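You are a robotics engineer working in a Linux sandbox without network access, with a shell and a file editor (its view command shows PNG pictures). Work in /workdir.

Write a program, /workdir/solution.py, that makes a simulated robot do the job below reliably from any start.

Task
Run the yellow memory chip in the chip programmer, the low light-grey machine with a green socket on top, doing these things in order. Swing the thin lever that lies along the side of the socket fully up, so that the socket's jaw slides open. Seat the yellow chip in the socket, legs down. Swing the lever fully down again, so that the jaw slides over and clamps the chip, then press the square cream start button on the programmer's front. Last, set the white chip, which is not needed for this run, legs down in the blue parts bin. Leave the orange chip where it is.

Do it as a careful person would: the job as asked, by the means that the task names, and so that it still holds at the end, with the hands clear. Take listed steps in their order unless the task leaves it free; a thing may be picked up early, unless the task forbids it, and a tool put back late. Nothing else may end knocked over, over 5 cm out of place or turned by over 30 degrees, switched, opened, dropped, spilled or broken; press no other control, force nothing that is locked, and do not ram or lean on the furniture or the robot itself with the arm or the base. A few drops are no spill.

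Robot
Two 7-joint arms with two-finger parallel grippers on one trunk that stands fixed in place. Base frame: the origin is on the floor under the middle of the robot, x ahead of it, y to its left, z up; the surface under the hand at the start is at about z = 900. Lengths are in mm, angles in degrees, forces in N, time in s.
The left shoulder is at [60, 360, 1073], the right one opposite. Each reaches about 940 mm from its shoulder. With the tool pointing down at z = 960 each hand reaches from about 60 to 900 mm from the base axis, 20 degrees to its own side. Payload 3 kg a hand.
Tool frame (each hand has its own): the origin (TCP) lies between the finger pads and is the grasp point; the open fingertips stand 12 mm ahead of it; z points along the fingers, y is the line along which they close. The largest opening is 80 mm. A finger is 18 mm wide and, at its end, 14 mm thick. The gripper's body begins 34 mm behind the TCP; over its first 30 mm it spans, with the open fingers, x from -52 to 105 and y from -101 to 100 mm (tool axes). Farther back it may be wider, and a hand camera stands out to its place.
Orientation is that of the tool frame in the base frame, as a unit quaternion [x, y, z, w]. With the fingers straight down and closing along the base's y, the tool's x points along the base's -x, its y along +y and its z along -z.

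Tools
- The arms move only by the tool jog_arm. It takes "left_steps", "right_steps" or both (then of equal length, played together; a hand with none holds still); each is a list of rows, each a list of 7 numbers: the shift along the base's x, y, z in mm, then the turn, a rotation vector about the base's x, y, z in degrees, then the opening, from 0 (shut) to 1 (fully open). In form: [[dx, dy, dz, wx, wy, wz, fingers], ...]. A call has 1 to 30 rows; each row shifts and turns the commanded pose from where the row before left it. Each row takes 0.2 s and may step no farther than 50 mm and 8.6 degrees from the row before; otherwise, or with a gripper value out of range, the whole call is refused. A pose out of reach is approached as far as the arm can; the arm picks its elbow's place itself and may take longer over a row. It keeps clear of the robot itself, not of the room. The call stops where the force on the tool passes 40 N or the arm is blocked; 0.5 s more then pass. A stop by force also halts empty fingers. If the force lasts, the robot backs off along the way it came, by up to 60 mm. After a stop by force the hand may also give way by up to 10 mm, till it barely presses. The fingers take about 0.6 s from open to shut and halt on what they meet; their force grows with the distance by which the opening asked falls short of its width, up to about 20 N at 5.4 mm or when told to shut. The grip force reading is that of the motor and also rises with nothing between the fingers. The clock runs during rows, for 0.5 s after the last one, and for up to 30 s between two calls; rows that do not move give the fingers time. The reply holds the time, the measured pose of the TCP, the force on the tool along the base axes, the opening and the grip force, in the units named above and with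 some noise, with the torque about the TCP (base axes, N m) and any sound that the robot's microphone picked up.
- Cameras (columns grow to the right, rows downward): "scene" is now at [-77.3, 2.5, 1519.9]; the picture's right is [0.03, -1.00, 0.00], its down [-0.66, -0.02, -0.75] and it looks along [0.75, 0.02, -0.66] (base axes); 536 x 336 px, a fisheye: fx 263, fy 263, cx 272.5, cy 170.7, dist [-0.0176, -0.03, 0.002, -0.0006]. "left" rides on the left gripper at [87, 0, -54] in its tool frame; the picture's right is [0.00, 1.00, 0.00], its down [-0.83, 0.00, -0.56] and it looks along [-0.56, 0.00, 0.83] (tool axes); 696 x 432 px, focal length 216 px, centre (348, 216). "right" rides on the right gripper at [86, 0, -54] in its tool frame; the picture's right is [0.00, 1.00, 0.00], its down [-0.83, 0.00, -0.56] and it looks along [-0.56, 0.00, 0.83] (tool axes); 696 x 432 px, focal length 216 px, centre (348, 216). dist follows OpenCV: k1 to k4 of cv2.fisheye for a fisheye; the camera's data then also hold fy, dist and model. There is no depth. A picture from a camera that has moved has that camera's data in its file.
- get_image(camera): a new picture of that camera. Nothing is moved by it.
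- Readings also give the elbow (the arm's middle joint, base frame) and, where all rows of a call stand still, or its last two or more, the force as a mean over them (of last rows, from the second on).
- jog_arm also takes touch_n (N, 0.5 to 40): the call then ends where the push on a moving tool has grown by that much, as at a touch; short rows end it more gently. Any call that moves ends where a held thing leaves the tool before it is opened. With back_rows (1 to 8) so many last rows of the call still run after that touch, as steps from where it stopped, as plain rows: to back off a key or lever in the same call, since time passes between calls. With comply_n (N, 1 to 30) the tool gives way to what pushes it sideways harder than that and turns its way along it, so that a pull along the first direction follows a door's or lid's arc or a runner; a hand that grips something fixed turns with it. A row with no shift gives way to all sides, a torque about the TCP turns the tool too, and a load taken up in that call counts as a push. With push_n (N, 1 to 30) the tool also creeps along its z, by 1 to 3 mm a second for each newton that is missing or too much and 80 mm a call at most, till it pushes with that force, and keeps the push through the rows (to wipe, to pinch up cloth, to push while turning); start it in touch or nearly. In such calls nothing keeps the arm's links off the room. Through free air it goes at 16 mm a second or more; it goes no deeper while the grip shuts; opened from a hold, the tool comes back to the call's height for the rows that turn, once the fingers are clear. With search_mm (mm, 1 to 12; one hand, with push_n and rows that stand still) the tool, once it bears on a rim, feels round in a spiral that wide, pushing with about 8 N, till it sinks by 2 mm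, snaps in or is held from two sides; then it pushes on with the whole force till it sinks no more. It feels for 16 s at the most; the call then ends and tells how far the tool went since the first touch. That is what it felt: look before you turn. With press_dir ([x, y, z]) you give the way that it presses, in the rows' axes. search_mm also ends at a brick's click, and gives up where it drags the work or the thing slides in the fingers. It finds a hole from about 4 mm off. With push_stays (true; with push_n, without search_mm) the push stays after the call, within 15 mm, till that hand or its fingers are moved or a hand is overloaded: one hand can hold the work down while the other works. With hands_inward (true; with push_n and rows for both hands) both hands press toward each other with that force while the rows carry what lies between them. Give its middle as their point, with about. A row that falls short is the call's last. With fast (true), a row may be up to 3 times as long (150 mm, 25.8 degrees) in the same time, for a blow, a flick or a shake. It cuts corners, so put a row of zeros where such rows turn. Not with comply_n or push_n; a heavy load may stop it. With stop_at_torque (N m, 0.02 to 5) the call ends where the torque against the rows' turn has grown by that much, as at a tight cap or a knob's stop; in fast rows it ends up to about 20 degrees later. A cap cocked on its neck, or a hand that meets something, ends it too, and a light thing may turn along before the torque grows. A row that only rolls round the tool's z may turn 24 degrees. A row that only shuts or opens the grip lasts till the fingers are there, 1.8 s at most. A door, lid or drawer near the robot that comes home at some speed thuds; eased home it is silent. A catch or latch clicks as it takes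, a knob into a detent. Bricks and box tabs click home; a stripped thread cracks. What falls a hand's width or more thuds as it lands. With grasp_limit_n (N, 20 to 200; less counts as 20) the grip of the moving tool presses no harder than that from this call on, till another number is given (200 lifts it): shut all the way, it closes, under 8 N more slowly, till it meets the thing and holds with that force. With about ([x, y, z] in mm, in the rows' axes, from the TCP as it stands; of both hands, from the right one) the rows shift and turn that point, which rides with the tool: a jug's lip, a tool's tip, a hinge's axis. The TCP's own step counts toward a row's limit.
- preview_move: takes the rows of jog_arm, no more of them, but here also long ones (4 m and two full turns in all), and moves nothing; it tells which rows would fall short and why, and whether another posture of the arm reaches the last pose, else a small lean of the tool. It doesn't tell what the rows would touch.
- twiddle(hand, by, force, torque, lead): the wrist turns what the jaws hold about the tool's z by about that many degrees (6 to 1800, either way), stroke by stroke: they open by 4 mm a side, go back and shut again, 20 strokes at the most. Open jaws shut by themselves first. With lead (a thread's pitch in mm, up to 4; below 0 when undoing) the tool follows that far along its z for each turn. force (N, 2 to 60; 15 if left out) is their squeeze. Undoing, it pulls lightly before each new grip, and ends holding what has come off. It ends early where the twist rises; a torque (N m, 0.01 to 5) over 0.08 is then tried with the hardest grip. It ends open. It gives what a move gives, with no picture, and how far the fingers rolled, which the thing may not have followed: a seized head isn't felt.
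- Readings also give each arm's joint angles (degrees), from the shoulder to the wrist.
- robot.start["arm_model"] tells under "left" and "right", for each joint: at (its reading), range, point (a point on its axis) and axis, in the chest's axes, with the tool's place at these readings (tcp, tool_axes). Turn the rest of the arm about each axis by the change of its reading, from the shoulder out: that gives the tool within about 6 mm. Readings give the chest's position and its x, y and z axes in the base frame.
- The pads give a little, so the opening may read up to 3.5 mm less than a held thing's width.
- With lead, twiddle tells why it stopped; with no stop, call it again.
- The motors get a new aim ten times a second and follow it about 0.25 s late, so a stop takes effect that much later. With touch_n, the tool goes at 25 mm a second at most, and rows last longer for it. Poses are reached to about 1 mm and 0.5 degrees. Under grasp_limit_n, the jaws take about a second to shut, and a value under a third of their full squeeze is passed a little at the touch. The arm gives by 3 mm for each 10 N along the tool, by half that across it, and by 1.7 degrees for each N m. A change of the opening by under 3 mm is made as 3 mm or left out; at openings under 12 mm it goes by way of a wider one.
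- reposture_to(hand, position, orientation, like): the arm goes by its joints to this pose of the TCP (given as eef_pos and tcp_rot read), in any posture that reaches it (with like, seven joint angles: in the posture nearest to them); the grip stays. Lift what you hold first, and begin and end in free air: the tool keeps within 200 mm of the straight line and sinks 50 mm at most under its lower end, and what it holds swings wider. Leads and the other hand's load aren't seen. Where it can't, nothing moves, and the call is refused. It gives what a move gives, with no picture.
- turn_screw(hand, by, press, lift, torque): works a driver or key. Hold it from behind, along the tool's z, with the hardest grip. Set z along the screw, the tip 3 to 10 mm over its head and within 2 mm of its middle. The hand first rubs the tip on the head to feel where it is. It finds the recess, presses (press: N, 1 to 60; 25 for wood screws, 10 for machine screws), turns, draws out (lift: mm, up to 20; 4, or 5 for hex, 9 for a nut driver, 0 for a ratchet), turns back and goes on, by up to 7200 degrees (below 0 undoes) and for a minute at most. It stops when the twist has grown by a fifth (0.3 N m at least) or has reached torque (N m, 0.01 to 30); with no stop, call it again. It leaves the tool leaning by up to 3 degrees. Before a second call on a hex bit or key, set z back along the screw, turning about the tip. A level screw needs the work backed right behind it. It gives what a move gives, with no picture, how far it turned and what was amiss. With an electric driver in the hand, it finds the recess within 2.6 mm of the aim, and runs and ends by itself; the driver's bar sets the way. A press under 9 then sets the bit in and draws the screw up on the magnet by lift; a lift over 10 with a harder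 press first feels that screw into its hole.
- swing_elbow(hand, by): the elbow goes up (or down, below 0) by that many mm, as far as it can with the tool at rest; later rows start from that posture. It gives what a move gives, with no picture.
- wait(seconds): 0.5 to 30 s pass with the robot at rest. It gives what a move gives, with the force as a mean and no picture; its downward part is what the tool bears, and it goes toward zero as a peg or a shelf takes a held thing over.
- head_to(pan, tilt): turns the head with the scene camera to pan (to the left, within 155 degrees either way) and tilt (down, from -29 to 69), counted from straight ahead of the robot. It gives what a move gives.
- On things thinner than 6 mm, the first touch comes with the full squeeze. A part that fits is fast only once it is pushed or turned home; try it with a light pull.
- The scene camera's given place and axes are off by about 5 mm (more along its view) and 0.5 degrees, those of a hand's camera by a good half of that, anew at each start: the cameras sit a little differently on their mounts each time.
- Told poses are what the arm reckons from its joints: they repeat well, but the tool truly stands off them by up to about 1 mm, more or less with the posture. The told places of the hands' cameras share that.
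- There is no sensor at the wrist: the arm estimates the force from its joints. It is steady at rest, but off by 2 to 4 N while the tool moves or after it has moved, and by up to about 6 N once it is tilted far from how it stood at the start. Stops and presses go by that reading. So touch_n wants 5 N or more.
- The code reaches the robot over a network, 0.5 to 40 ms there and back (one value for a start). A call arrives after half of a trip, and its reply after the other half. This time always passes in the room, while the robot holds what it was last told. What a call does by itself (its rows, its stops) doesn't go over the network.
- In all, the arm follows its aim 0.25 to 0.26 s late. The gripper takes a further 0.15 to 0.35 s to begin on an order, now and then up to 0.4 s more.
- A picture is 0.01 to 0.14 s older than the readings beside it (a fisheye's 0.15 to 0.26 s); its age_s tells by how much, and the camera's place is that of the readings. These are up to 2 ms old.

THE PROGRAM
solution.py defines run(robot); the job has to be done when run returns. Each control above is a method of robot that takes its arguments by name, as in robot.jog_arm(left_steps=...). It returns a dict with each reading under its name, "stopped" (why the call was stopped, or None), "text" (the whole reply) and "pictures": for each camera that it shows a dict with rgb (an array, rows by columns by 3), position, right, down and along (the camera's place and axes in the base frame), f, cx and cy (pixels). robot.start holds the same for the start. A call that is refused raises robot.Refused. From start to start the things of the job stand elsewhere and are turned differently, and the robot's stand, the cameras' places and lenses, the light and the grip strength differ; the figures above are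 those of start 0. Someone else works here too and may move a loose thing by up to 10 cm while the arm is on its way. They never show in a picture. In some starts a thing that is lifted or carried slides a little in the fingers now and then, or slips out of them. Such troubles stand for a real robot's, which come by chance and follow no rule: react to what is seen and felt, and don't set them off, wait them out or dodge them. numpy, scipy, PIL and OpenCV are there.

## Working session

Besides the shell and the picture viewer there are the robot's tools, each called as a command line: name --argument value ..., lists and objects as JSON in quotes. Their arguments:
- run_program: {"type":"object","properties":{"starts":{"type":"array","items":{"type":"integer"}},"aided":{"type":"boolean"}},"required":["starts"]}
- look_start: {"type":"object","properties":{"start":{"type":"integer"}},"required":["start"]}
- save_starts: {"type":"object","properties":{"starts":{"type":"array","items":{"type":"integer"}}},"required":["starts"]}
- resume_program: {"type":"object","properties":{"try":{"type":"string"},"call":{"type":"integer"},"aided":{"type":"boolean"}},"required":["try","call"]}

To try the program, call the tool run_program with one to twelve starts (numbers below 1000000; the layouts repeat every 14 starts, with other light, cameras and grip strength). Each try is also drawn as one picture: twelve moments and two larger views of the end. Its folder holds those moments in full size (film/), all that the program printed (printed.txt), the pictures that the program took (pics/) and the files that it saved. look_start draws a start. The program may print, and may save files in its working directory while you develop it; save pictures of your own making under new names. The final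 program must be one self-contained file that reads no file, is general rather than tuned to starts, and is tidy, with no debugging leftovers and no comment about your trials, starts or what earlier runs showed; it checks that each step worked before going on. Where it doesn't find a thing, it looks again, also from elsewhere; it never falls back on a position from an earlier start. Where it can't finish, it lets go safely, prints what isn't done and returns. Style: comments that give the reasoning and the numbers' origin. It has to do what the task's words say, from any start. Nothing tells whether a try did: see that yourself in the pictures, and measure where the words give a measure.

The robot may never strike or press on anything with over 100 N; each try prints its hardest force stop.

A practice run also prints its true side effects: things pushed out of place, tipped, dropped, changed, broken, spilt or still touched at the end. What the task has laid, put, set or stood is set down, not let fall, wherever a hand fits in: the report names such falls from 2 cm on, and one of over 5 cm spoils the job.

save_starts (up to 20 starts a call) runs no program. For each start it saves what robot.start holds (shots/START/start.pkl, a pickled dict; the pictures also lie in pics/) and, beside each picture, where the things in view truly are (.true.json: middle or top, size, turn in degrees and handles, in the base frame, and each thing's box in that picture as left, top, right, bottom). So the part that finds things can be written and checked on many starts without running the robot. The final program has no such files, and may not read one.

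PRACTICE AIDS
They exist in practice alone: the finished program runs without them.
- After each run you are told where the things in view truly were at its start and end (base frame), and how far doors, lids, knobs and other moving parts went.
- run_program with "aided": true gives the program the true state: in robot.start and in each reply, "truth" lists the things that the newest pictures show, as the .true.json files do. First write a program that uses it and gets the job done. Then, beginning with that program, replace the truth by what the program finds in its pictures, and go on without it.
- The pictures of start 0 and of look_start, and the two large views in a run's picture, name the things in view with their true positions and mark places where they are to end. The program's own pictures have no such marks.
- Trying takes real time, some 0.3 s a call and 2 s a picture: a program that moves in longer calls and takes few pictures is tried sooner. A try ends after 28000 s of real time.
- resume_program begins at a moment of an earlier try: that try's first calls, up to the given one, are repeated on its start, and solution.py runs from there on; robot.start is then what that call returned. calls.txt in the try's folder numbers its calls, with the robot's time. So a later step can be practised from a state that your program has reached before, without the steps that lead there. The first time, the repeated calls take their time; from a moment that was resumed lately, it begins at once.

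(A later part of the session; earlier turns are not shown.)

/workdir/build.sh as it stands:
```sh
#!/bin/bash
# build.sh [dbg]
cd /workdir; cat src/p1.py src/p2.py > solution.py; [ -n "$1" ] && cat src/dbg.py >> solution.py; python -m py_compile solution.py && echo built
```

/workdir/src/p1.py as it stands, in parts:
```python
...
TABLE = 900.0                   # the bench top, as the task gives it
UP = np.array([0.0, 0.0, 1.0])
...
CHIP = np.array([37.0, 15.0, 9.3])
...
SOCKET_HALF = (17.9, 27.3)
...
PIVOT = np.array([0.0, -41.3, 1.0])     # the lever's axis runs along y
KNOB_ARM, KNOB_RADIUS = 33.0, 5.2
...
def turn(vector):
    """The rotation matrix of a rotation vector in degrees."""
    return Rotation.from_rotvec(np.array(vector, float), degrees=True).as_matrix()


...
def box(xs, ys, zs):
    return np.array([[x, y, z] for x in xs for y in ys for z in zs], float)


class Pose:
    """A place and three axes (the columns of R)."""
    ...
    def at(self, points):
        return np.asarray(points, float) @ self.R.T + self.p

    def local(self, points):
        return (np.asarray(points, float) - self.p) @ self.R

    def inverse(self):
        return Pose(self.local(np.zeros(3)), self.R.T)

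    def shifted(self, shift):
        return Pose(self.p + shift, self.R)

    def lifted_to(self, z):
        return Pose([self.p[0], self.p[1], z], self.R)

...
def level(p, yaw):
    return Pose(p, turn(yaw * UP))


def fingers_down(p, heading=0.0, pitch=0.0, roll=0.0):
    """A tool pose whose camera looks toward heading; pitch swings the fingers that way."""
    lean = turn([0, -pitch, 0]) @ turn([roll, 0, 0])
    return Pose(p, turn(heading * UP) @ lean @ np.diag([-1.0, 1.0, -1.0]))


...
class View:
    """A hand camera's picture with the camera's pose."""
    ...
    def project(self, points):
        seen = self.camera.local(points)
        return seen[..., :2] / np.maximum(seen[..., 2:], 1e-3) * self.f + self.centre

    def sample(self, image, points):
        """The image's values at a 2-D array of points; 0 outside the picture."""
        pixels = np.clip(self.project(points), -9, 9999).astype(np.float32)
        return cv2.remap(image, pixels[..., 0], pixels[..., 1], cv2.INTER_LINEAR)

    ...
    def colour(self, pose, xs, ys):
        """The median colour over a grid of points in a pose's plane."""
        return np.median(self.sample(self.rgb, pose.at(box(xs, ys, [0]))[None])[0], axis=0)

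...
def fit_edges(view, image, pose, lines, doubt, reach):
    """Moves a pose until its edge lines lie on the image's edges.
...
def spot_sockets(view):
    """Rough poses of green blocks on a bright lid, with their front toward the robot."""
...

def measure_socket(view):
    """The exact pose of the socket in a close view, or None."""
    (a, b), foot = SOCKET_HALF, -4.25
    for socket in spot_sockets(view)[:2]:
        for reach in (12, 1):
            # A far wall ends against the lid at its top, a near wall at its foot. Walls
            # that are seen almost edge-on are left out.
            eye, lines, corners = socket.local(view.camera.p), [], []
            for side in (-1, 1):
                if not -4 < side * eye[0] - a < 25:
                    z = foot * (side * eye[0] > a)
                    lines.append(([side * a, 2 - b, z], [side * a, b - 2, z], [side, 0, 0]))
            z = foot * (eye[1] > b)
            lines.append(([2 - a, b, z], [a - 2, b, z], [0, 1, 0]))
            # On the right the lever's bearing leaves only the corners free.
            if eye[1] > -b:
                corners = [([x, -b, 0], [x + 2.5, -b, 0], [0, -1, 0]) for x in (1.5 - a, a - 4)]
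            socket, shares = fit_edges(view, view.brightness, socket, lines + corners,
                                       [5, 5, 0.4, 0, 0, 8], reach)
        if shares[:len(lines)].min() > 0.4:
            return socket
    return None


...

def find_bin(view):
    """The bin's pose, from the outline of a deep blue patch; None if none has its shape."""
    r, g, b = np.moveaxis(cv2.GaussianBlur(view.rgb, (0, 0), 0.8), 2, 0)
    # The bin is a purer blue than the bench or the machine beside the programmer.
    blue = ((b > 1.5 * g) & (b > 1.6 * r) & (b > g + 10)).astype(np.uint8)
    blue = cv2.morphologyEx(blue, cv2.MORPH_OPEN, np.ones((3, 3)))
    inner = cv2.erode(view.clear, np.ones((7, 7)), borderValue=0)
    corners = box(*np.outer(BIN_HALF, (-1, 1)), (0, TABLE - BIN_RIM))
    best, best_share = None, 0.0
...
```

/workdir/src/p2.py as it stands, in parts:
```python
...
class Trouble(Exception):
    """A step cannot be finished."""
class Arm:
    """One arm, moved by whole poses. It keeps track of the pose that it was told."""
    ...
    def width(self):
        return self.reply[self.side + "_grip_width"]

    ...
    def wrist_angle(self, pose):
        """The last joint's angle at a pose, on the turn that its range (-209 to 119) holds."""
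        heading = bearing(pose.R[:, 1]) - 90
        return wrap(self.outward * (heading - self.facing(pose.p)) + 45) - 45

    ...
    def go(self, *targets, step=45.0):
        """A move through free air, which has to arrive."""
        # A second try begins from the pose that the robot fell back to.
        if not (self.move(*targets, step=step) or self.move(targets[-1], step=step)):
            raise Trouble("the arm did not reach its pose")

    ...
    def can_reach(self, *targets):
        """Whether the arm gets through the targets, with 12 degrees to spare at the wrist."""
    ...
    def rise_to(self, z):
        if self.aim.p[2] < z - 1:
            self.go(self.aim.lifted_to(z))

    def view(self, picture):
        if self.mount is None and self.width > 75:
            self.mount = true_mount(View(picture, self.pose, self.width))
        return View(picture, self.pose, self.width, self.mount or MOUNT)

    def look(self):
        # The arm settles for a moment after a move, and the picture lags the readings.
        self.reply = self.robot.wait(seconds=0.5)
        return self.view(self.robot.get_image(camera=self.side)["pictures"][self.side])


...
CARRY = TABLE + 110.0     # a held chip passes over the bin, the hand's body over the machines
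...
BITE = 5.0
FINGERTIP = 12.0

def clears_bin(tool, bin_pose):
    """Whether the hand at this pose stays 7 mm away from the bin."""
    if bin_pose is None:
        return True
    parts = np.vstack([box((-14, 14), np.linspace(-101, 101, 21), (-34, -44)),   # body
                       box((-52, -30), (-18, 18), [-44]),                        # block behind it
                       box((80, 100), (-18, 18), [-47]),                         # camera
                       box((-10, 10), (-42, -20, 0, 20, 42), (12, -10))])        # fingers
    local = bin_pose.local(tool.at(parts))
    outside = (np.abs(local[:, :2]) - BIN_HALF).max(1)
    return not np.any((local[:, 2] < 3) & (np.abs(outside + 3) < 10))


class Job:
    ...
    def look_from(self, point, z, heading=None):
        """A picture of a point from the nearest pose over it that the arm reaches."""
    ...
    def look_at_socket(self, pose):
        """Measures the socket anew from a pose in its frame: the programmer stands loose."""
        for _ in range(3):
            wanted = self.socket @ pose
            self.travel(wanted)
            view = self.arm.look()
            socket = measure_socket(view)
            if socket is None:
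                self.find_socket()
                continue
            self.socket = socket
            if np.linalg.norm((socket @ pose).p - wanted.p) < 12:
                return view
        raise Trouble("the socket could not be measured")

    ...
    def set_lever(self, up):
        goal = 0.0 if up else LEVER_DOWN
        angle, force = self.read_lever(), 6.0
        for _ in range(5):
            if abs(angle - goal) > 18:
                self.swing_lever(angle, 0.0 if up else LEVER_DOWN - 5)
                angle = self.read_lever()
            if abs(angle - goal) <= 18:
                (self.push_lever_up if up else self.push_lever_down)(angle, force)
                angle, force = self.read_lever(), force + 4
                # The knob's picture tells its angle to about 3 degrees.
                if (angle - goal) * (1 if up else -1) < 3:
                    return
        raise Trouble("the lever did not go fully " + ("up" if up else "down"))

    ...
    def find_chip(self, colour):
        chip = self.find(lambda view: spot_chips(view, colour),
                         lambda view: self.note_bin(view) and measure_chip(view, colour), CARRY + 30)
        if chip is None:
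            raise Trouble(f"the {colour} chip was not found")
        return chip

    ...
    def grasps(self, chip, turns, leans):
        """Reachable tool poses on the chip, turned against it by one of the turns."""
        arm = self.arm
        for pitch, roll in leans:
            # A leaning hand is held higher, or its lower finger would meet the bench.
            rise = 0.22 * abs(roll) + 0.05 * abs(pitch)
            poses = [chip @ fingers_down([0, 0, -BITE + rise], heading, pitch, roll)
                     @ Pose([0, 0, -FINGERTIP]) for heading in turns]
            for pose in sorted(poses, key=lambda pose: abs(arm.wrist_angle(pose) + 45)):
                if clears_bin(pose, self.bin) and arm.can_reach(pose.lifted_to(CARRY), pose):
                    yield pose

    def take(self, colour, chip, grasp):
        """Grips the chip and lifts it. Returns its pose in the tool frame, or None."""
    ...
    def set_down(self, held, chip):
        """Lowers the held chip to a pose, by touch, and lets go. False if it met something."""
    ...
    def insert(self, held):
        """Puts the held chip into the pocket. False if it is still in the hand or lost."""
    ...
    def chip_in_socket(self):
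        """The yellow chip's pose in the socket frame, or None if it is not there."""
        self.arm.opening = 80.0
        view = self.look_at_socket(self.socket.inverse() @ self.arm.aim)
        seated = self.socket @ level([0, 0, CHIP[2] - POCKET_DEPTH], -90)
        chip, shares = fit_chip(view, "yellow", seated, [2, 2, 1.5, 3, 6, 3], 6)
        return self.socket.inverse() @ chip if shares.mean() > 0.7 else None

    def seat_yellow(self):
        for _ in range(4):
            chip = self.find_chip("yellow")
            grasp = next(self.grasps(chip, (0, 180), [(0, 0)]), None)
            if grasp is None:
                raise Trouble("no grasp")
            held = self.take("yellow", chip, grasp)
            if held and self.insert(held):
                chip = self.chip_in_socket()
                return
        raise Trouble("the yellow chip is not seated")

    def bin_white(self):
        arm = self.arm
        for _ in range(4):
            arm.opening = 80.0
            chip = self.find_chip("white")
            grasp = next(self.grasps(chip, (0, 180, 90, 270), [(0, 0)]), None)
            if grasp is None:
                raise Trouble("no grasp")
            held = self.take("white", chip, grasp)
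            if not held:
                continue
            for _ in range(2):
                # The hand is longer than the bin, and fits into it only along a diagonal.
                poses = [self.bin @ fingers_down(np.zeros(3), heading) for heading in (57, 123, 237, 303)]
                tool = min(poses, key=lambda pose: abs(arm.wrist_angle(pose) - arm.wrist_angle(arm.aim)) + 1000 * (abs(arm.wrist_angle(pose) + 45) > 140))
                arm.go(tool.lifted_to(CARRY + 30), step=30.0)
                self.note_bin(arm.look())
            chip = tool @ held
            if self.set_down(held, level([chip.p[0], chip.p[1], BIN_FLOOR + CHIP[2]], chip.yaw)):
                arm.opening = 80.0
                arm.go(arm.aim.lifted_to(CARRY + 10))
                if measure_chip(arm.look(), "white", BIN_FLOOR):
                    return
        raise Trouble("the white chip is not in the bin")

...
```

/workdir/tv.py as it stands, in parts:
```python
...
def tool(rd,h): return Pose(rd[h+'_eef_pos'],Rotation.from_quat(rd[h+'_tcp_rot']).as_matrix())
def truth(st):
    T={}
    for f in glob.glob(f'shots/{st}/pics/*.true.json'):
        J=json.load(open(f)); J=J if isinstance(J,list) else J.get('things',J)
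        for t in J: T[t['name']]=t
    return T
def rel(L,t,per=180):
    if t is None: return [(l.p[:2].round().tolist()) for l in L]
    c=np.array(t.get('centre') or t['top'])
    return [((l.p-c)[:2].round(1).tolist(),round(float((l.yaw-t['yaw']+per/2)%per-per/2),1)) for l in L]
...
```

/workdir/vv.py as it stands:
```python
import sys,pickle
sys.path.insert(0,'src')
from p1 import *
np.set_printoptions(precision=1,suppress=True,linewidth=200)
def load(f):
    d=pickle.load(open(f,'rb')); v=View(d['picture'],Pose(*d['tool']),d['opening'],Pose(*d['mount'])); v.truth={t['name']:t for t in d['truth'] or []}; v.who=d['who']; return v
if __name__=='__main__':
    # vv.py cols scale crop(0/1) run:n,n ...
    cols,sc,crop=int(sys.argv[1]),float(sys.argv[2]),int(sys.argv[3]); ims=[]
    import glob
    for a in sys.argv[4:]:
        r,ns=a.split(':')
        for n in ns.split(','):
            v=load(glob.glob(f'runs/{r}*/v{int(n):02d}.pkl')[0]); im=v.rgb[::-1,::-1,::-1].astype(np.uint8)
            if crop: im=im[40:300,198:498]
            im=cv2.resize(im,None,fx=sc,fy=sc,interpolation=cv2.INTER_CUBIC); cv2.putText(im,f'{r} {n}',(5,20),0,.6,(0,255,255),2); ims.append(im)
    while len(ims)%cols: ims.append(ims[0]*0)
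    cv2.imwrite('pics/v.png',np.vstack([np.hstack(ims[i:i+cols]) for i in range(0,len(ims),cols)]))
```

View /workdir/pics/v.png

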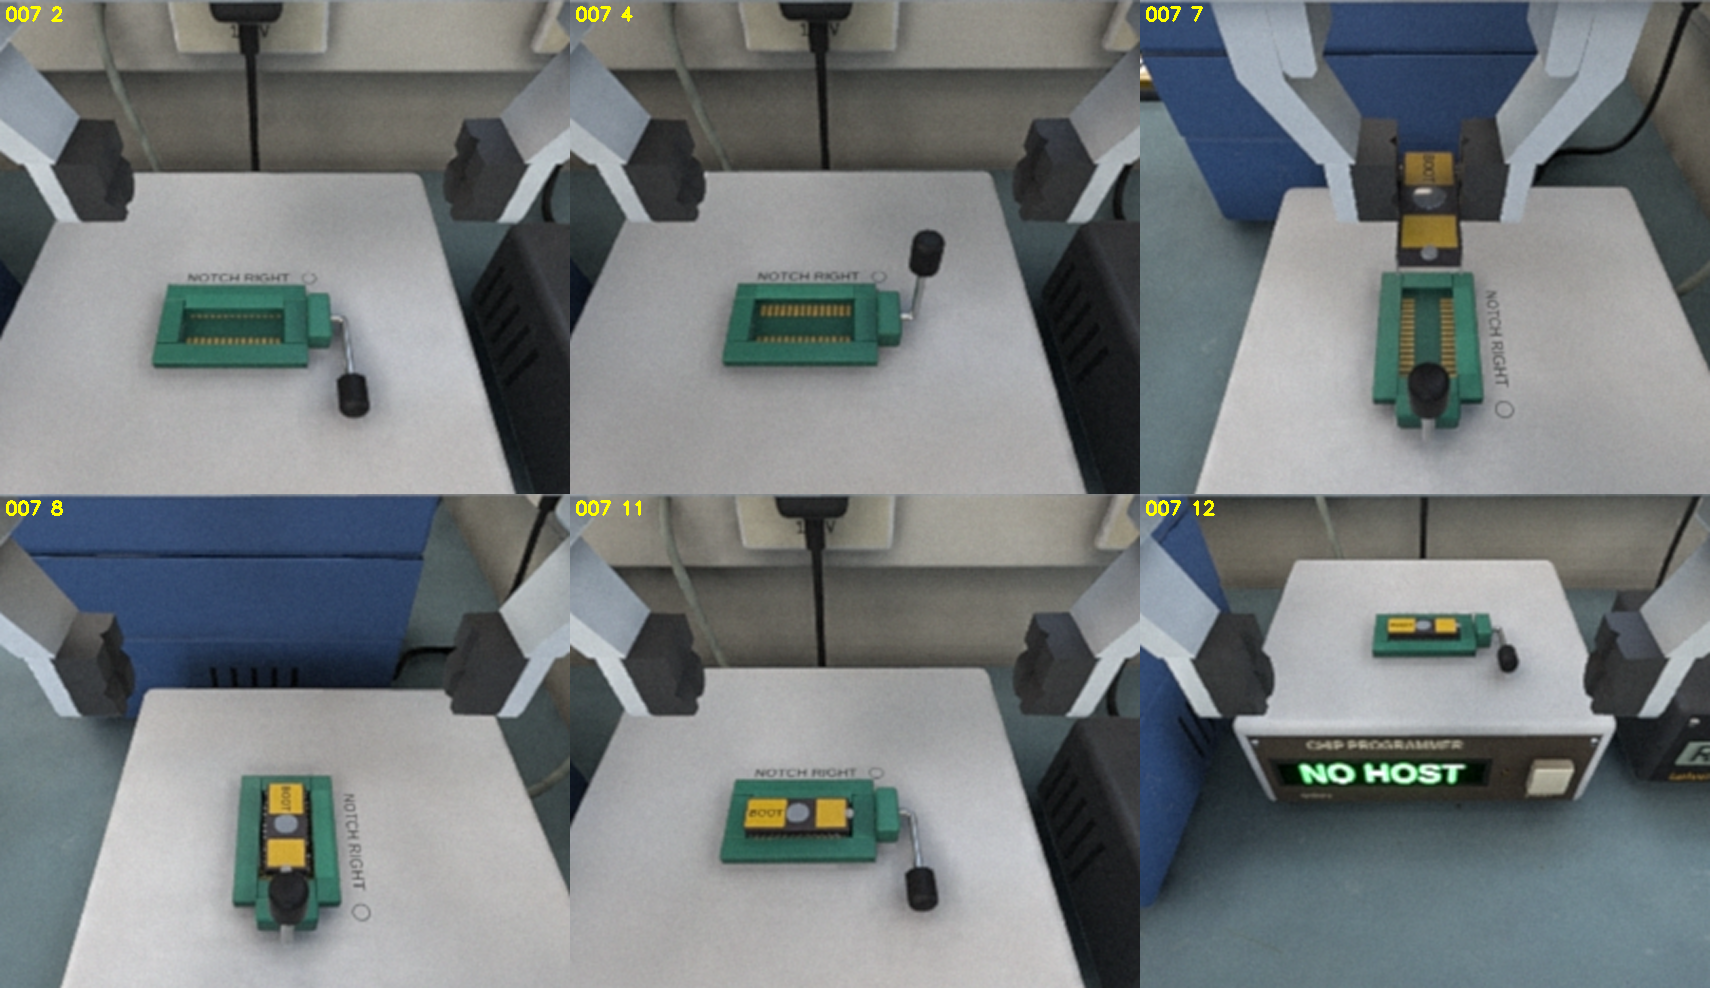

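```bash
cd /workdir; sed -n '78,96p' runs/007_start0/calls.txt | cut -c1-140; cp solution.py /tmp/keep.py; cat src/p1.py src/p2.py > solution.py; cat >> solution.py <<'E'

def run(robot):
    robot.start=robot.wait(seconds=.5)
    a=Arm(robot,'right'); S=level([742.6,-671.6,969],-45); a.opening=80.
    def shot(n): cv2.imwrite(n+'.png',a.look().rgb[::-1,::-1,::-1]); print(n,a.reply['time'],[l for l in a.reply['text'].split('\n') if 'heard' in l])
    a.opening=0.; a.go(a.aim.shifted(-70*S.R[:,0]+20*UP)); a.opening=80.; a.go(a.aim.shifted(50*S.R[:,1]+30*UP)); shot('a0')
    for i,t in enumerate((1,2,4,8,20,30)):
        r=robot.wait(seconds=t); print([l for l in r['text'].split('\n') if 'heard' in l]); shot('a%d'%(i+1))
    a.rise_to(1150); a.go(S@fingers_down([0,0,180],0,-15)); shot('a7')
    a.go(S@fingers_down([0,-60,150],70,0)); shot('a8')
E
```

```text
78 100.8 s get_image
79 102.3 s jog_arm
80 103.4 s jog_arm
81 104.2 s jog_arm
82 106.7 s jog_arm
83 107.4 s jog_arm
84 108.5 s jog_arm
85 109.8 s jog_arm
86 110.8 s wait
87 110.8 s get_image
88 111.6 s preview_move
89 112.7 s jog_arm
90 116.0 s jog_arm
91 117.1 s jog_arm
92 118.1 s wait
93 118.2 s get_image
94 118.9 s preview_move
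95 119.8 s jog_arm
96 120.8 s jog_arm
```

resume_program --try "runs/007_start0" --call 83

```text
start 0: the program crashed; ended at 191 s after 26 calls; force stops 0; side effects: none; picture: runs/008_start0/film.png
truly, at the start (base frame, mm): boot memory chip middle [363.0, -279.0, 905.0], turned -100.0 degrees; chip socket top [743.0, -671.0, 964.0], turned -135.0 degrees; chip programmer start button middle [645.0, -664.0, 933.0], slid to -0.0 (shut 0.0, open 3.0); blank memory chip middle [658.0, 21.0, 905.0], turned -45.0 degrees; parts bin top [577.0, -169.0, 904.0], turned 12.0 degrees; rechargeable cell middle [261.0, -692.0, 907.0], turned -135.0 degrees; air nozzle middle [343.0, -746.0, 913.0], turned -135.0 degrees; rechargeable cell middle [288.0, -718.0, 907.0], turned -135.0 degrees; test memory chip middle [619.0, -343.0, 905.0], turned -135.0 degrees; cell charger start button middle [525.0, -806.0, 933.0], slid to -0.0 (shut 0.0, open 3.0); air nozzle middle [308.0, -781.0, 913.0], turned -135.0 degrees; chip eraser start button middle [755.0, -463.0, 933.0], slid to -0.0 (shut 0.0, open 3.0); socket jaw middle [749.0, -678.0, 967.0], slid to 4.3 (shut 0.0, open 4.0); cell charger middle [605.0, -816.0, 934.0], turned -45.0 degrees; resistor substrate middle [795.0, -251.0, 909.0], turned -135.0 degrees
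truly, at the end (base frame, mm): socket lever middle [696.0, -683.0, 972.0], turned to 84.9 degrees (shut 0.0, open 85.0); boot memory chip middle [742.0, -670.0, 969.0], turned -135.0 degrees; chip socket top [743.0, -672.0, 964.0], turned -135.0 degrees; chip programmer start button middle [645.0, -665.0, 933.0], slid to -0.0 (shut 0.0, open 3.0); blank memory chip middle [658.0, 21.0, 905.0], turned -45.0 degrees; parts bin top [577.0, -169.0, 904.0], turned 12.0 degrees; socket jaw middle [749.0, -678.0, 967.0], slid to 4.3 (shut 0.0, open 4.0); chip programmer middle [753.0, -682.0, 937.0], turned -45.0 degrees; chip programmer plug middle [861.0, -790.0, 1030.0], turned -135.0 degrees; programmer data cord middle [893.0, -727.0, 955.0]; chip programmer cord middle [833.0, -776.0, 931.0]; eraser drawer middle [840.0, -465.0, 973.0], slid to 0.0 (shut 0.0, open 115.0); chip eraser middle [870.0, -495.0, 967.0], turned -45.0 degrees; chip eraser start button middle [755.0, -463.0, 933.0], slid to -0.0 (shut 0.0, open 3.0); cell charger middle [605.0, -816.0, 934.0], turned -45.0 degrees; chip eraser plug middle [1013.0, -638.0, 1030.0], turned -135.0 degrees
truly, parts that move: chip programmer start button slides from 0 (shut) to 3 (open) mm: -0 at the start, -0 to 3 on the way, -0 at the end; cell charger start button slides from 0 (shut) to 3 (open) mm: -0 at the start, -0 to -0 on the way, -0 at the end; chip eraser start button slides from 0 (shut) to 3 (open) mm: -0 at the start, -0 to -0 on the way, -0 at the end; socket jaw slides from 0 (shut) to 4 (open) mm: 4.3 at the start, -0 to 4.3 on the way, 4.3 at the end; eraser drawer slides from 0 (shut) to 115 (open) mm: 0 at the start, 0 to 0 on the way, 0 at the end; socket lever turns from 0 (shut) to 85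 (open) degrees: 84.9 at the start, 84.9 to 84.9 on the way, 84.9 at the end
[ WARN:0@143.429] global loadsave.cpp:1063 imwrite_ Unsupported depth image for selected encoder is fallbacked to CV_8U.
a0 111.2 []
[]
a1 115.0 []
[]
a2 118.5 []
[]
a3 124.0 []
[]
a4 133.6 []
[]
a5 155.1 []
[]
a6 186.7 []
Traceback (most recent call last):
  File "solution.py", line 924, in run
    a.rise_to(1150); a.go(S@fingers_down([0,0,180],0,-15)); shot('a7')
                     ~~~~^^^^^^^^^^^^^^^^^^^^^^^^^^^^^^^^^
  File "solution.py", line 499, in go
    raise Trouble("the arm did not reach its pose")
<run_path>.Trouble: the arm did not reach its pose
```

```bash
cd /workdir; python - <<'E'
import cv2,numpy as np
ims=[cv2.imread(f'runs/008_start0/a{i}.png')[40:300,170:530] for i in range(7)]; ims.append(ims[0]*0)
cv2.imwrite('pics/v.png',np.vstack([np.hstack(ims[:4]),np.hstack(ims[4:])]))
E
wc -l solution.py; ls runs/008_start0 runs/008_start0/film | head -40
```

```text
925 solution.py
runs/008_start0:
a0.png
a1.png
a2.png
a3.png
a4.png
a5.png
a6.png
calls.txt
film
film.png
pics
printed.txt
solution.py

runs/008_start0/film:
00_0s.png
01_14s.png
02_27s.png
03_39s.png
04_51s.png
05_64s.png
06_80s.png
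07_94s.png
08_107s.png
09_123s.png
10_154s.png
11_191s.png
```

View /workdir/pics/v.png

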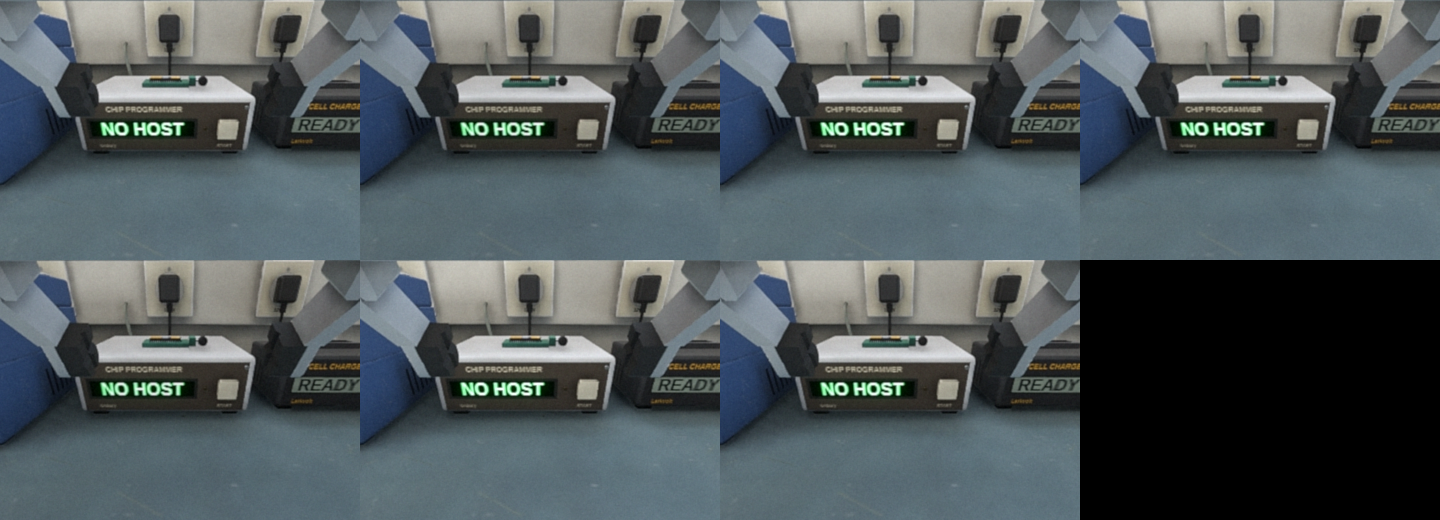

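View /workdir/runs/008_start0/film.png

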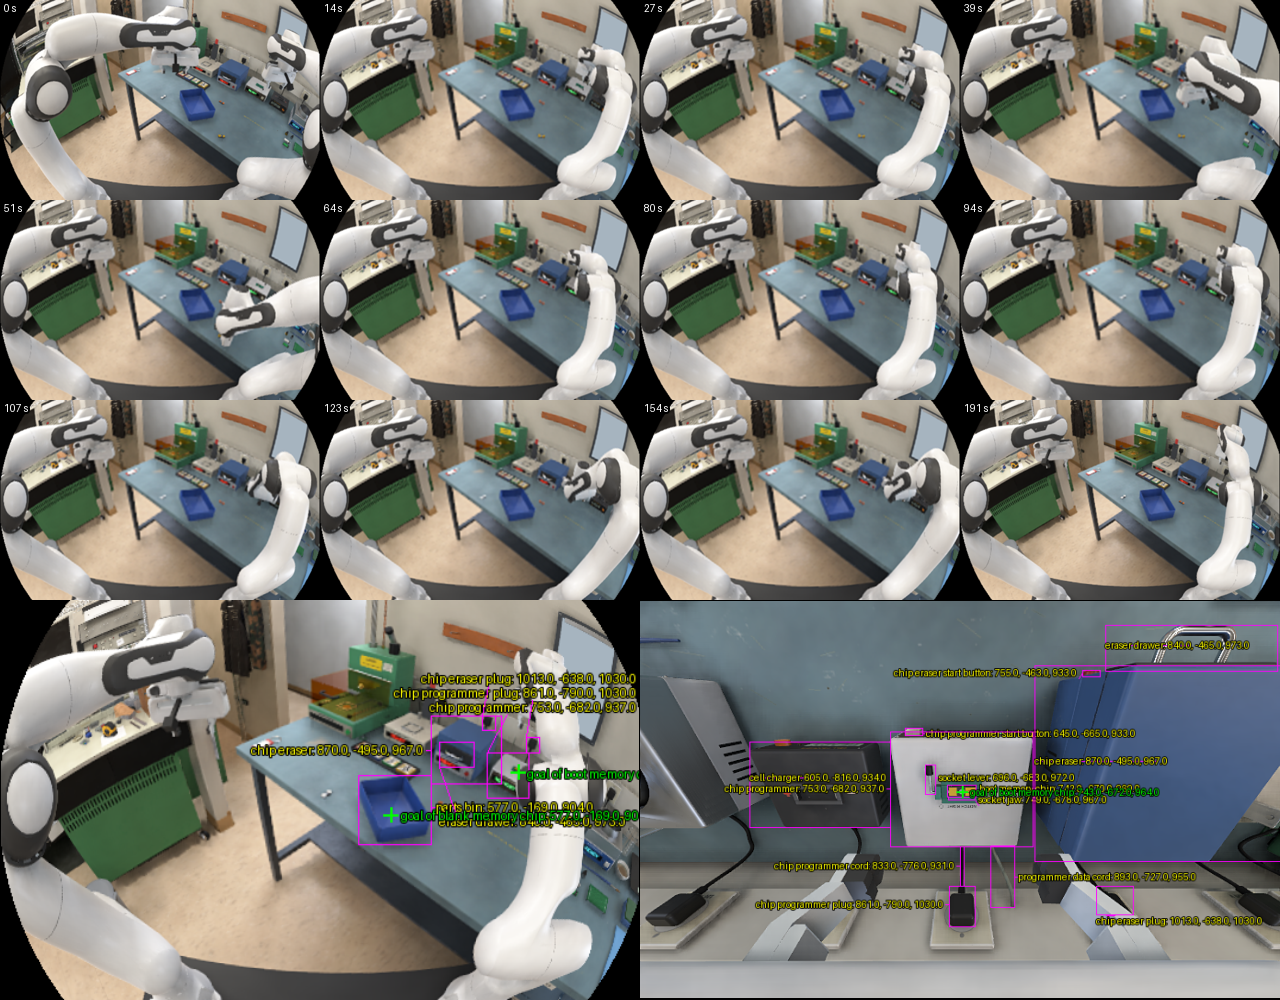

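```bash
cd /workdir; python - <<'E'
s=open('src/p1.py').read()
a=s.index('def measure_socket(view):'); b=s.index('def find_bin')
s=s[:a]+'''def fit_socket(view, socket, reach):
    """Fits the socket's outline against the lid. None if a wall is not where it should be."""
    (a, b), foot = SOCKET_HALF, -4.25
    # A far wall ends against the lid at its top, a near wall at its foot. Walls that are
    # seen almost edge-on are left out.
    eye, walls, corners = socket.local(view.camera.p), [], []
    for side in (-1, 1):
        if not -4 < side * eye[0] - a < 25:
            z = foot * (side * eye[0] > a)
            walls.append(([side * a, 2 - b, z], [side * a, b - 2, z], [side, 0, 0]))
    z = foot * (eye[1] > b)
    walls.append(([2 - a, b, z], [a - 2, b, z], [0, 1, 0]))
    # On the right the lever's bearing leaves only the corners free.
    z = foot * (eye[1] < -b)
    corners = [([x, -b, z], [x + 2.5, -b, z], [0, -1, 0]) for x in (1.5 - a, a - 4)]
    # In its darkest colour channel a yellow chip is as dark as the socket, unlike the lid.
    socket, shares = fit_edges(view, view.rgb.min(2), socket, walls + corners,
                               [5, 5, 0.4, 0, 0, 8], reach)
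    return socket if shares[:len(walls)].min() > 0.55 else None


def measure_socket(view, last_seen=None):
    """The exact pose of the socket in a close view, or None."""
    socket = last_seen and fit_socket(view, last_seen, 3)
    for rough in [] if socket else spot_sockets(view)[:2]:
        socket = socket or fit_socket(view, rough, 12)
    return socket and fit_socket(view, socket, 1)


def knob_place(angle):
    """The lever's knob in the socket frame, angle degrees from upright."""
    return PIVOT + turn([0, -angle, 0]) @ (KNOB_ARM * UP)


def lever_angle(view, socket):
    """Where on its arc the black knob is, seen from the front; None if it is not seen."""
    lid = view.colour(socket.shifted(-5 * UP), (-40, -30), np.arange(-20, 21, 5)).max()
    # The knob has a sixth of the lid's brightness; the socket's shaded walls have more
    # than twice that, and are green.
    shade = view.rgb.max(2) + 2 * np.abs(view.rgb[..., 1] - view.rgb[..., 0])
    dark = (shade < 0.5 * lid).astype(np.uint8) * view.clear
    dark = cv2.morphologyEx(dark, cv2.MORPH_OPEN, np.ones((5, 5)))   # without the thin rod
    _, _, stats, middles = cv2.connectedComponentsWithStats(dark)
    angles = np.arange(-12, 98, 0.25)
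    arc = socket.at([knob_place(angle) for angle in angles])
    for area, middle in zip(stats[:, cv2.CC_STAT_AREA], middles):
        gaps = np.linalg.norm(view.project(arc) - middle, axis=1)
        scale = view.f / view.camera.local(arc[gaps.argmin()])[2]   # pixels to a mm
        # The knob is 10.5 mm thick and 12 mm long: it shows about 130 square mm.
        if gaps.min() < 3 * scale and 70 < area / scale ** 2 < 230:
            return angles[gaps.argmin()]
    return None


'''+s[b:]
open('src/p1.py','w').write(s)
s=open('src/p2.py').read()
s=s.replace("socket = measure_socket(view)\n","socket = measure_socket(view, self.socket)\n")
open('src/p2.py','w').write(s)
E
cat > t8.py <<'E'
from vv import *
import p1
from tv import tool,rel
M=pickle.load(open('mounts.pkl','rb'))
V=[load(f'runs/007_start0/v{n:02d}.pkl') for n in (1,2,3,4,7,8,9,10,11)]
S=[measure_socket(v) for v in V]; print([s and ((s.p-[742.5,-671.8,969]).round(1).tolist(),round(float(s.yaw),1)) for s in S])
for arm in(33,34,35):
    p1.KNOB_ARM=arm; print(arm,[(v.truth['socket lever']['now'],float(lever_angle(v,s) or np.nan)) for v,s in zip(V,S)])
for st in (0,3,11):
    T=dict(yaw=-45,top=[707.1,-707.7,0] if st==11 else [742.6,-671.6,0]); L=[]
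    for n in range(10):
        r=pickle.load(open(f'runs/005_start{st}/s{n}.pkl','rb')); rd=r['reading']
        v=View(r['pictures']['right'],tool(rd,'right'),rd['right_grip_width'],M[st,'right']); k=measure_socket(v); L.append((v,k))
    print([rel([k] if k else [],T,360) for v,k in L])
    for arm in(33,34):
        p1.KNOB_ARM=arm; print(arm,[float(lever_angle(v,k) or np.nan) for v,k in L if k])
print([k.local(v.camera.p).round().tolist() for v,k in L])
E
python t8.py
```

```text
[([0.4, 0.1, 0.0], -45.0), ([-0.0, -0.1, -0.0], -45.0), ([-0.2, -0.3, -0.0], -44.7), ([0.1, -0.2, -0.2], -44.8), ([0.1, 0.3, -0.0], -44.8), ([0.1, 0.3, -0.1], -44.9), ([0.0, -0.2, -0.1], -45.0), ([-0.2, -0.0, 0.1], -44.9), ([-0.3, -0.1, 0.1], -44.7)]
33 [(85.0, 84.5), (85.0, 83.5), (1.6, 2.0), (0.0, 0.25), (0.0, nan), (0.0, 0.25), (0.0, -0.25), (79.3, 77.5), (85.0, 83.75)]
34 [(85.0, 82.75), (85.0, 81.0), (1.6, 3.5), (0.0, 1.75), (0.0, nan), (0.0, 0.25), (0.0, 1.25), (79.3, 75.5), (85.0, 81.25)]
35 [(85.0, 81.25), (85.0, 78.75), (1.6, 4.75), (0.0, 3.25), (0.0, nan), (0.0, 0.25), (0.0, 2.5), (79.3, 73.75), (85.0, 79.25)]
[[([-0.1, -0.1], -0.0)], [([-0.1, -0.1], -0.1)], [([0.0, -0.1], -0.1)], [([0.5, -0.6], 0.0)], [([0.3, -0.6], -0.1)], [([-0.1, -0.2], -0.2)], [([-0.1, -0.2], -0.0)], [([0.7, 0.3], -0.1)], [([0.3, 0.2], -0.1)], [([0.2, 0.0], -0.0)]]
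33 [84.0, 84.0, 84.5, 84.75, 85.0, 85.0, 85.5, 83.0, 84.25, 84.25]
34 [82.25, 82.5, 83.0, 84.25, 84.25, 85.0, 85.5, 80.75, 84.75, 85.25]
[[([-0.6, 0.3], 0.1)], [([-0.4, -0.3], 0.0)], [([-0.3, -0.4], 0.0)], [([-3.0, 1.1], -0.0)], [([-0.3, -0.6], -0.1)], [([-0.4, -0.7], -0.2)], [([-0.5, -0.5], -0.1)], [([0.3, -0.2], 0.4)], [([-0.2, -0.0], 0.2)], [([-0.2, -0.2], 0.0)]]
33 [83.0, 83.5, 84.25, 84.25, 84.25, 85.0, 85.0, 82.5, 83.0, 83.5]
34 [81.25, 82.0, 82.5, 83.75, 83.75, 85.25, 85.0, 80.25, 83.5, 84.5]
[[([-0.1, 0.0], -0.1)], [([-0.1, 0.3], -0.2)], [([-0.0, 0.5], 0.0)], [([1.1, -1.2], -0.4)], [([0.1, -0.6], -0.3)], [([-0.1, -0.6], -0.2)], [([0.1, -0.2], -0.1)], [([0.3, -0.1], 0.0)], [([-0.2, -0.1], 0.0)], [([-0.5, -0.1], 0.1)]]
33 [84.0, 83.25, 84.25, 84.0, 84.5, 85.0, 85.25, 82.75, 83.25, 84.0]
34 [82.25, 81.75, 83.0, 83.5, 83.75, 85.0, 85.25, 80.0, 84.0, 85.0]
[[-96.0, -1.0, 117.0], [-80.0, -6.0, 82.0], [-47.0, 6.0, 104.0], [-134.0, -24.0, 50.0], [-79.0, 37.0, 82.0], [-25.0, 87.0, 78.0], [-29.0, 47.0, 106.0], [-69.0, -46.0, 88.0], [-9.0, -88.0, 78.0], [3.0, -86.0, 63.0]]
```

```bash
cd /workdir; python - <<'E'
s=open('src/p2.py').read()
s=s.replace('''                # The knob's picture tells its angle to about 3 degrees.
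                if (angle - goal) * (1 if up else -1) < 3:''','''                # The knob's picture tells its angle to about 2 degrees.
                if abs(angle - goal) < 3.5:''')
s=s.replace('''def clears_bin(tool, bin_pose):
    """Whether the hand at this pose stays 7 mm away from the bin."""''','''# Pitch and roll of the hand on a chip. A pitch brings a far or near chip into reach;
# a roll lifts one end of the hand's body over the bin's rim.
UPRIGHT = [(0, 0)]
LEANS = UPRIGHT + [(12, 0), (-12, 0), (0, 8), (0, -8), (24, 0), (-22, 0), (0, 14), (0, -14)]


def grasp_of(chip, heading, pitch=0, roll=0):
    """The tool's pose on a chip; at heading 0 or 180 it closes across the chip's width."""
    # A leaning hand is held higher, or its lower finger would meet the bench.
    rise = 0.22 * abs(roll) + 0.05 * abs(pitch)
    return chip @ fingers_down([0, 0, rise - BITE], heading, pitch, roll) @ Pose([0, 0, -FINGERTIP])


def is_bare(view, point, chip):
    """Whether the bench within 45 mm of a point looks like that around the chip."""
    bench = view.colour(chip.lifted_to(TABLE), (-35, -30, 30, 35), np.arange(-30, 31, 5))
    points = point + box(*[np.arange(-45, 46, 3)] * 2, [0])
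    points = points[np.linalg.norm((points - chip.p)[:, :2], axis=1) > 32][None]
    ratio = view.sample(view.rgb, points)[0] / bench
    # Shadows darken all colours alike.
    alike = (np.ptp(ratio, axis=1) < 0.2) & (abs(ratio.mean(1) - 1) < 0.35)
    return np.mean(alike & (view.sample(view.clear, points)[0] > 0)) > 0.98


def clears_bin(tool, bin_pose, margin=7):
    """Whether the hand at this pose stays away from the bin's walls."""''')
s=s.replace("    return not np.any((local[:, 2] < 3) & (np.abs(outside + 3) < 10))","    return not np.any((local[:, 2] < 3) & (np.abs(outside + 3) < margin + 3))")
a=s.index('            # A leaning hand is held higher, or its lower finger would meet the bench.\n            rise'); b=s.index('            for pose in sorted(poses')
s=s[:a]+"            poses = [grasp_of(chip, heading, pitch, roll) for heading in turns]\n"+s[b:]
a=s.index('    def seat_yellow'); b=s.index('    def bin_white')
s=s[:a]+'''    def free_place(self, chip, held, view):
        """A pose on bare bench near the chip where it can be set down and gripped upright."""
        arm = self.arm
        shifts = sorted(box(*[np.arange(-160, 161, 20)] * 2, [0]), key=np.linalg.norm)
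        for point in chip.lifted_to(TABLE).p + shifts:
            if not 320 < np.linalg.norm((point - arm.shoulder)[:2]) < 700 or not is_bare(view, point, chip):
                continue
            for spin in sorted(range(-150, 181, 30), key=abs):
                place = level(point + CHIP[2] * UP, chip.yaw + spin)
                tools = place @ held.inverse(), grasp_of(place, 180)
                if (all(clears_bin(tool, self.bin, 20) and abs(arm.wrist_angle(tool) + 45) < 135
                        for tool in tools) and arm.can_reach(*tools)):
                    return place
        raise Trouble("there is no free place to set the chip down")

    def relay(self, chip):
        """Moves the yellow chip to where the grip that the socket needs is possible."""
        view = self.arm.look()
        grasp = next(self.grasps(chip, (0, 180, 90, 270), LEANS), None)
        if grasp is None:
            raise Trouble("the yellow chip cannot be reached")
        place = self.free_place(chip, grasp.inverse() @ chip, view)
        held = self.take("yellow", chip, grasp)
        if held:
            self.set_down(held, place)
        self.arm.opening = 80.0
        self.overviews.append(self.look_from(place.p, CARRY + 30))

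    def seat_yellow(self):
        for _ in range(6):
            self.arm.opening = 80.0
            chip = self.find_chip("yellow")
            # With the notch toward the camera, the camera ends up over the lever and not
            # beside the tall machine on the other side.
            grasp = next(self.grasps(chip, [180], UPRIGHT), None)
            if grasp is None:
                self.relay(chip)
                continue
            held = self.take("yellow", chip, grasp)
            if held and self.insert(held):
                chip = self.chip_in_socket()
                return
            self.arm.opening = 80.0
            self.overviews.append(self.arm.look())
        raise Trouble("the yellow chip is not seated")

'''+s[b:]
s=s.replace("grasp = next(self.grasps(chip, (0, 180, 90, 270), [(0, 0)]), None)","grasp = next(self.grasps(chip, (0, 180, 90, 270), LEANS), None)")
open('src/p2.py','w').write(s)
E
./build.sh dbg; cat > sumlog.py <<'E'
import sys,glob,re
for r in sys.argv[1:]:
  for d in sorted(glob.glob(f'runs/{r}_*')):
    L=open(d+'/log.txt').read().split('\n'); out=[]; lev=None
    for l in L:
        if 'T lever' in l: lev=l.split()[-1]
        if '> lever_angle' in l: out.append('L%s/%s'%(l.split()[-1],lev))
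        for k,t in(('measure_held','H'),('chip_in_socket','C'),('take','T')):
            if '> '+k in l: out.append(t+re.sub(r'\s+',' ',l.split(k)[1]).replace('yaw ','y').replace('tilt ','t').replace('[ ','['))
        if re.search('> (measure_socket|measure_chip|insert|set_down) (None|False)',l): out.append(l.strip()[2:])
        if l.startswith('  m') and ('stopped' in l or 'heard' in l or 'reach' in l):
            who=l.split()[2].split('<')[0]
            if not (who in('push_lever_down','push_lever_up','set_down','insert','press_button') and ('as much as was asked' in l or 'click' in l)): out.append('!'+who+':'+l.split('j7')[1][8:90])
        if l.startswith('Traceback'): out.append('CRASH')
    print(d[5:],' '.join(out),open(d+'/printed.txt').read().strip()[-100:])
E
```

```text
built
```

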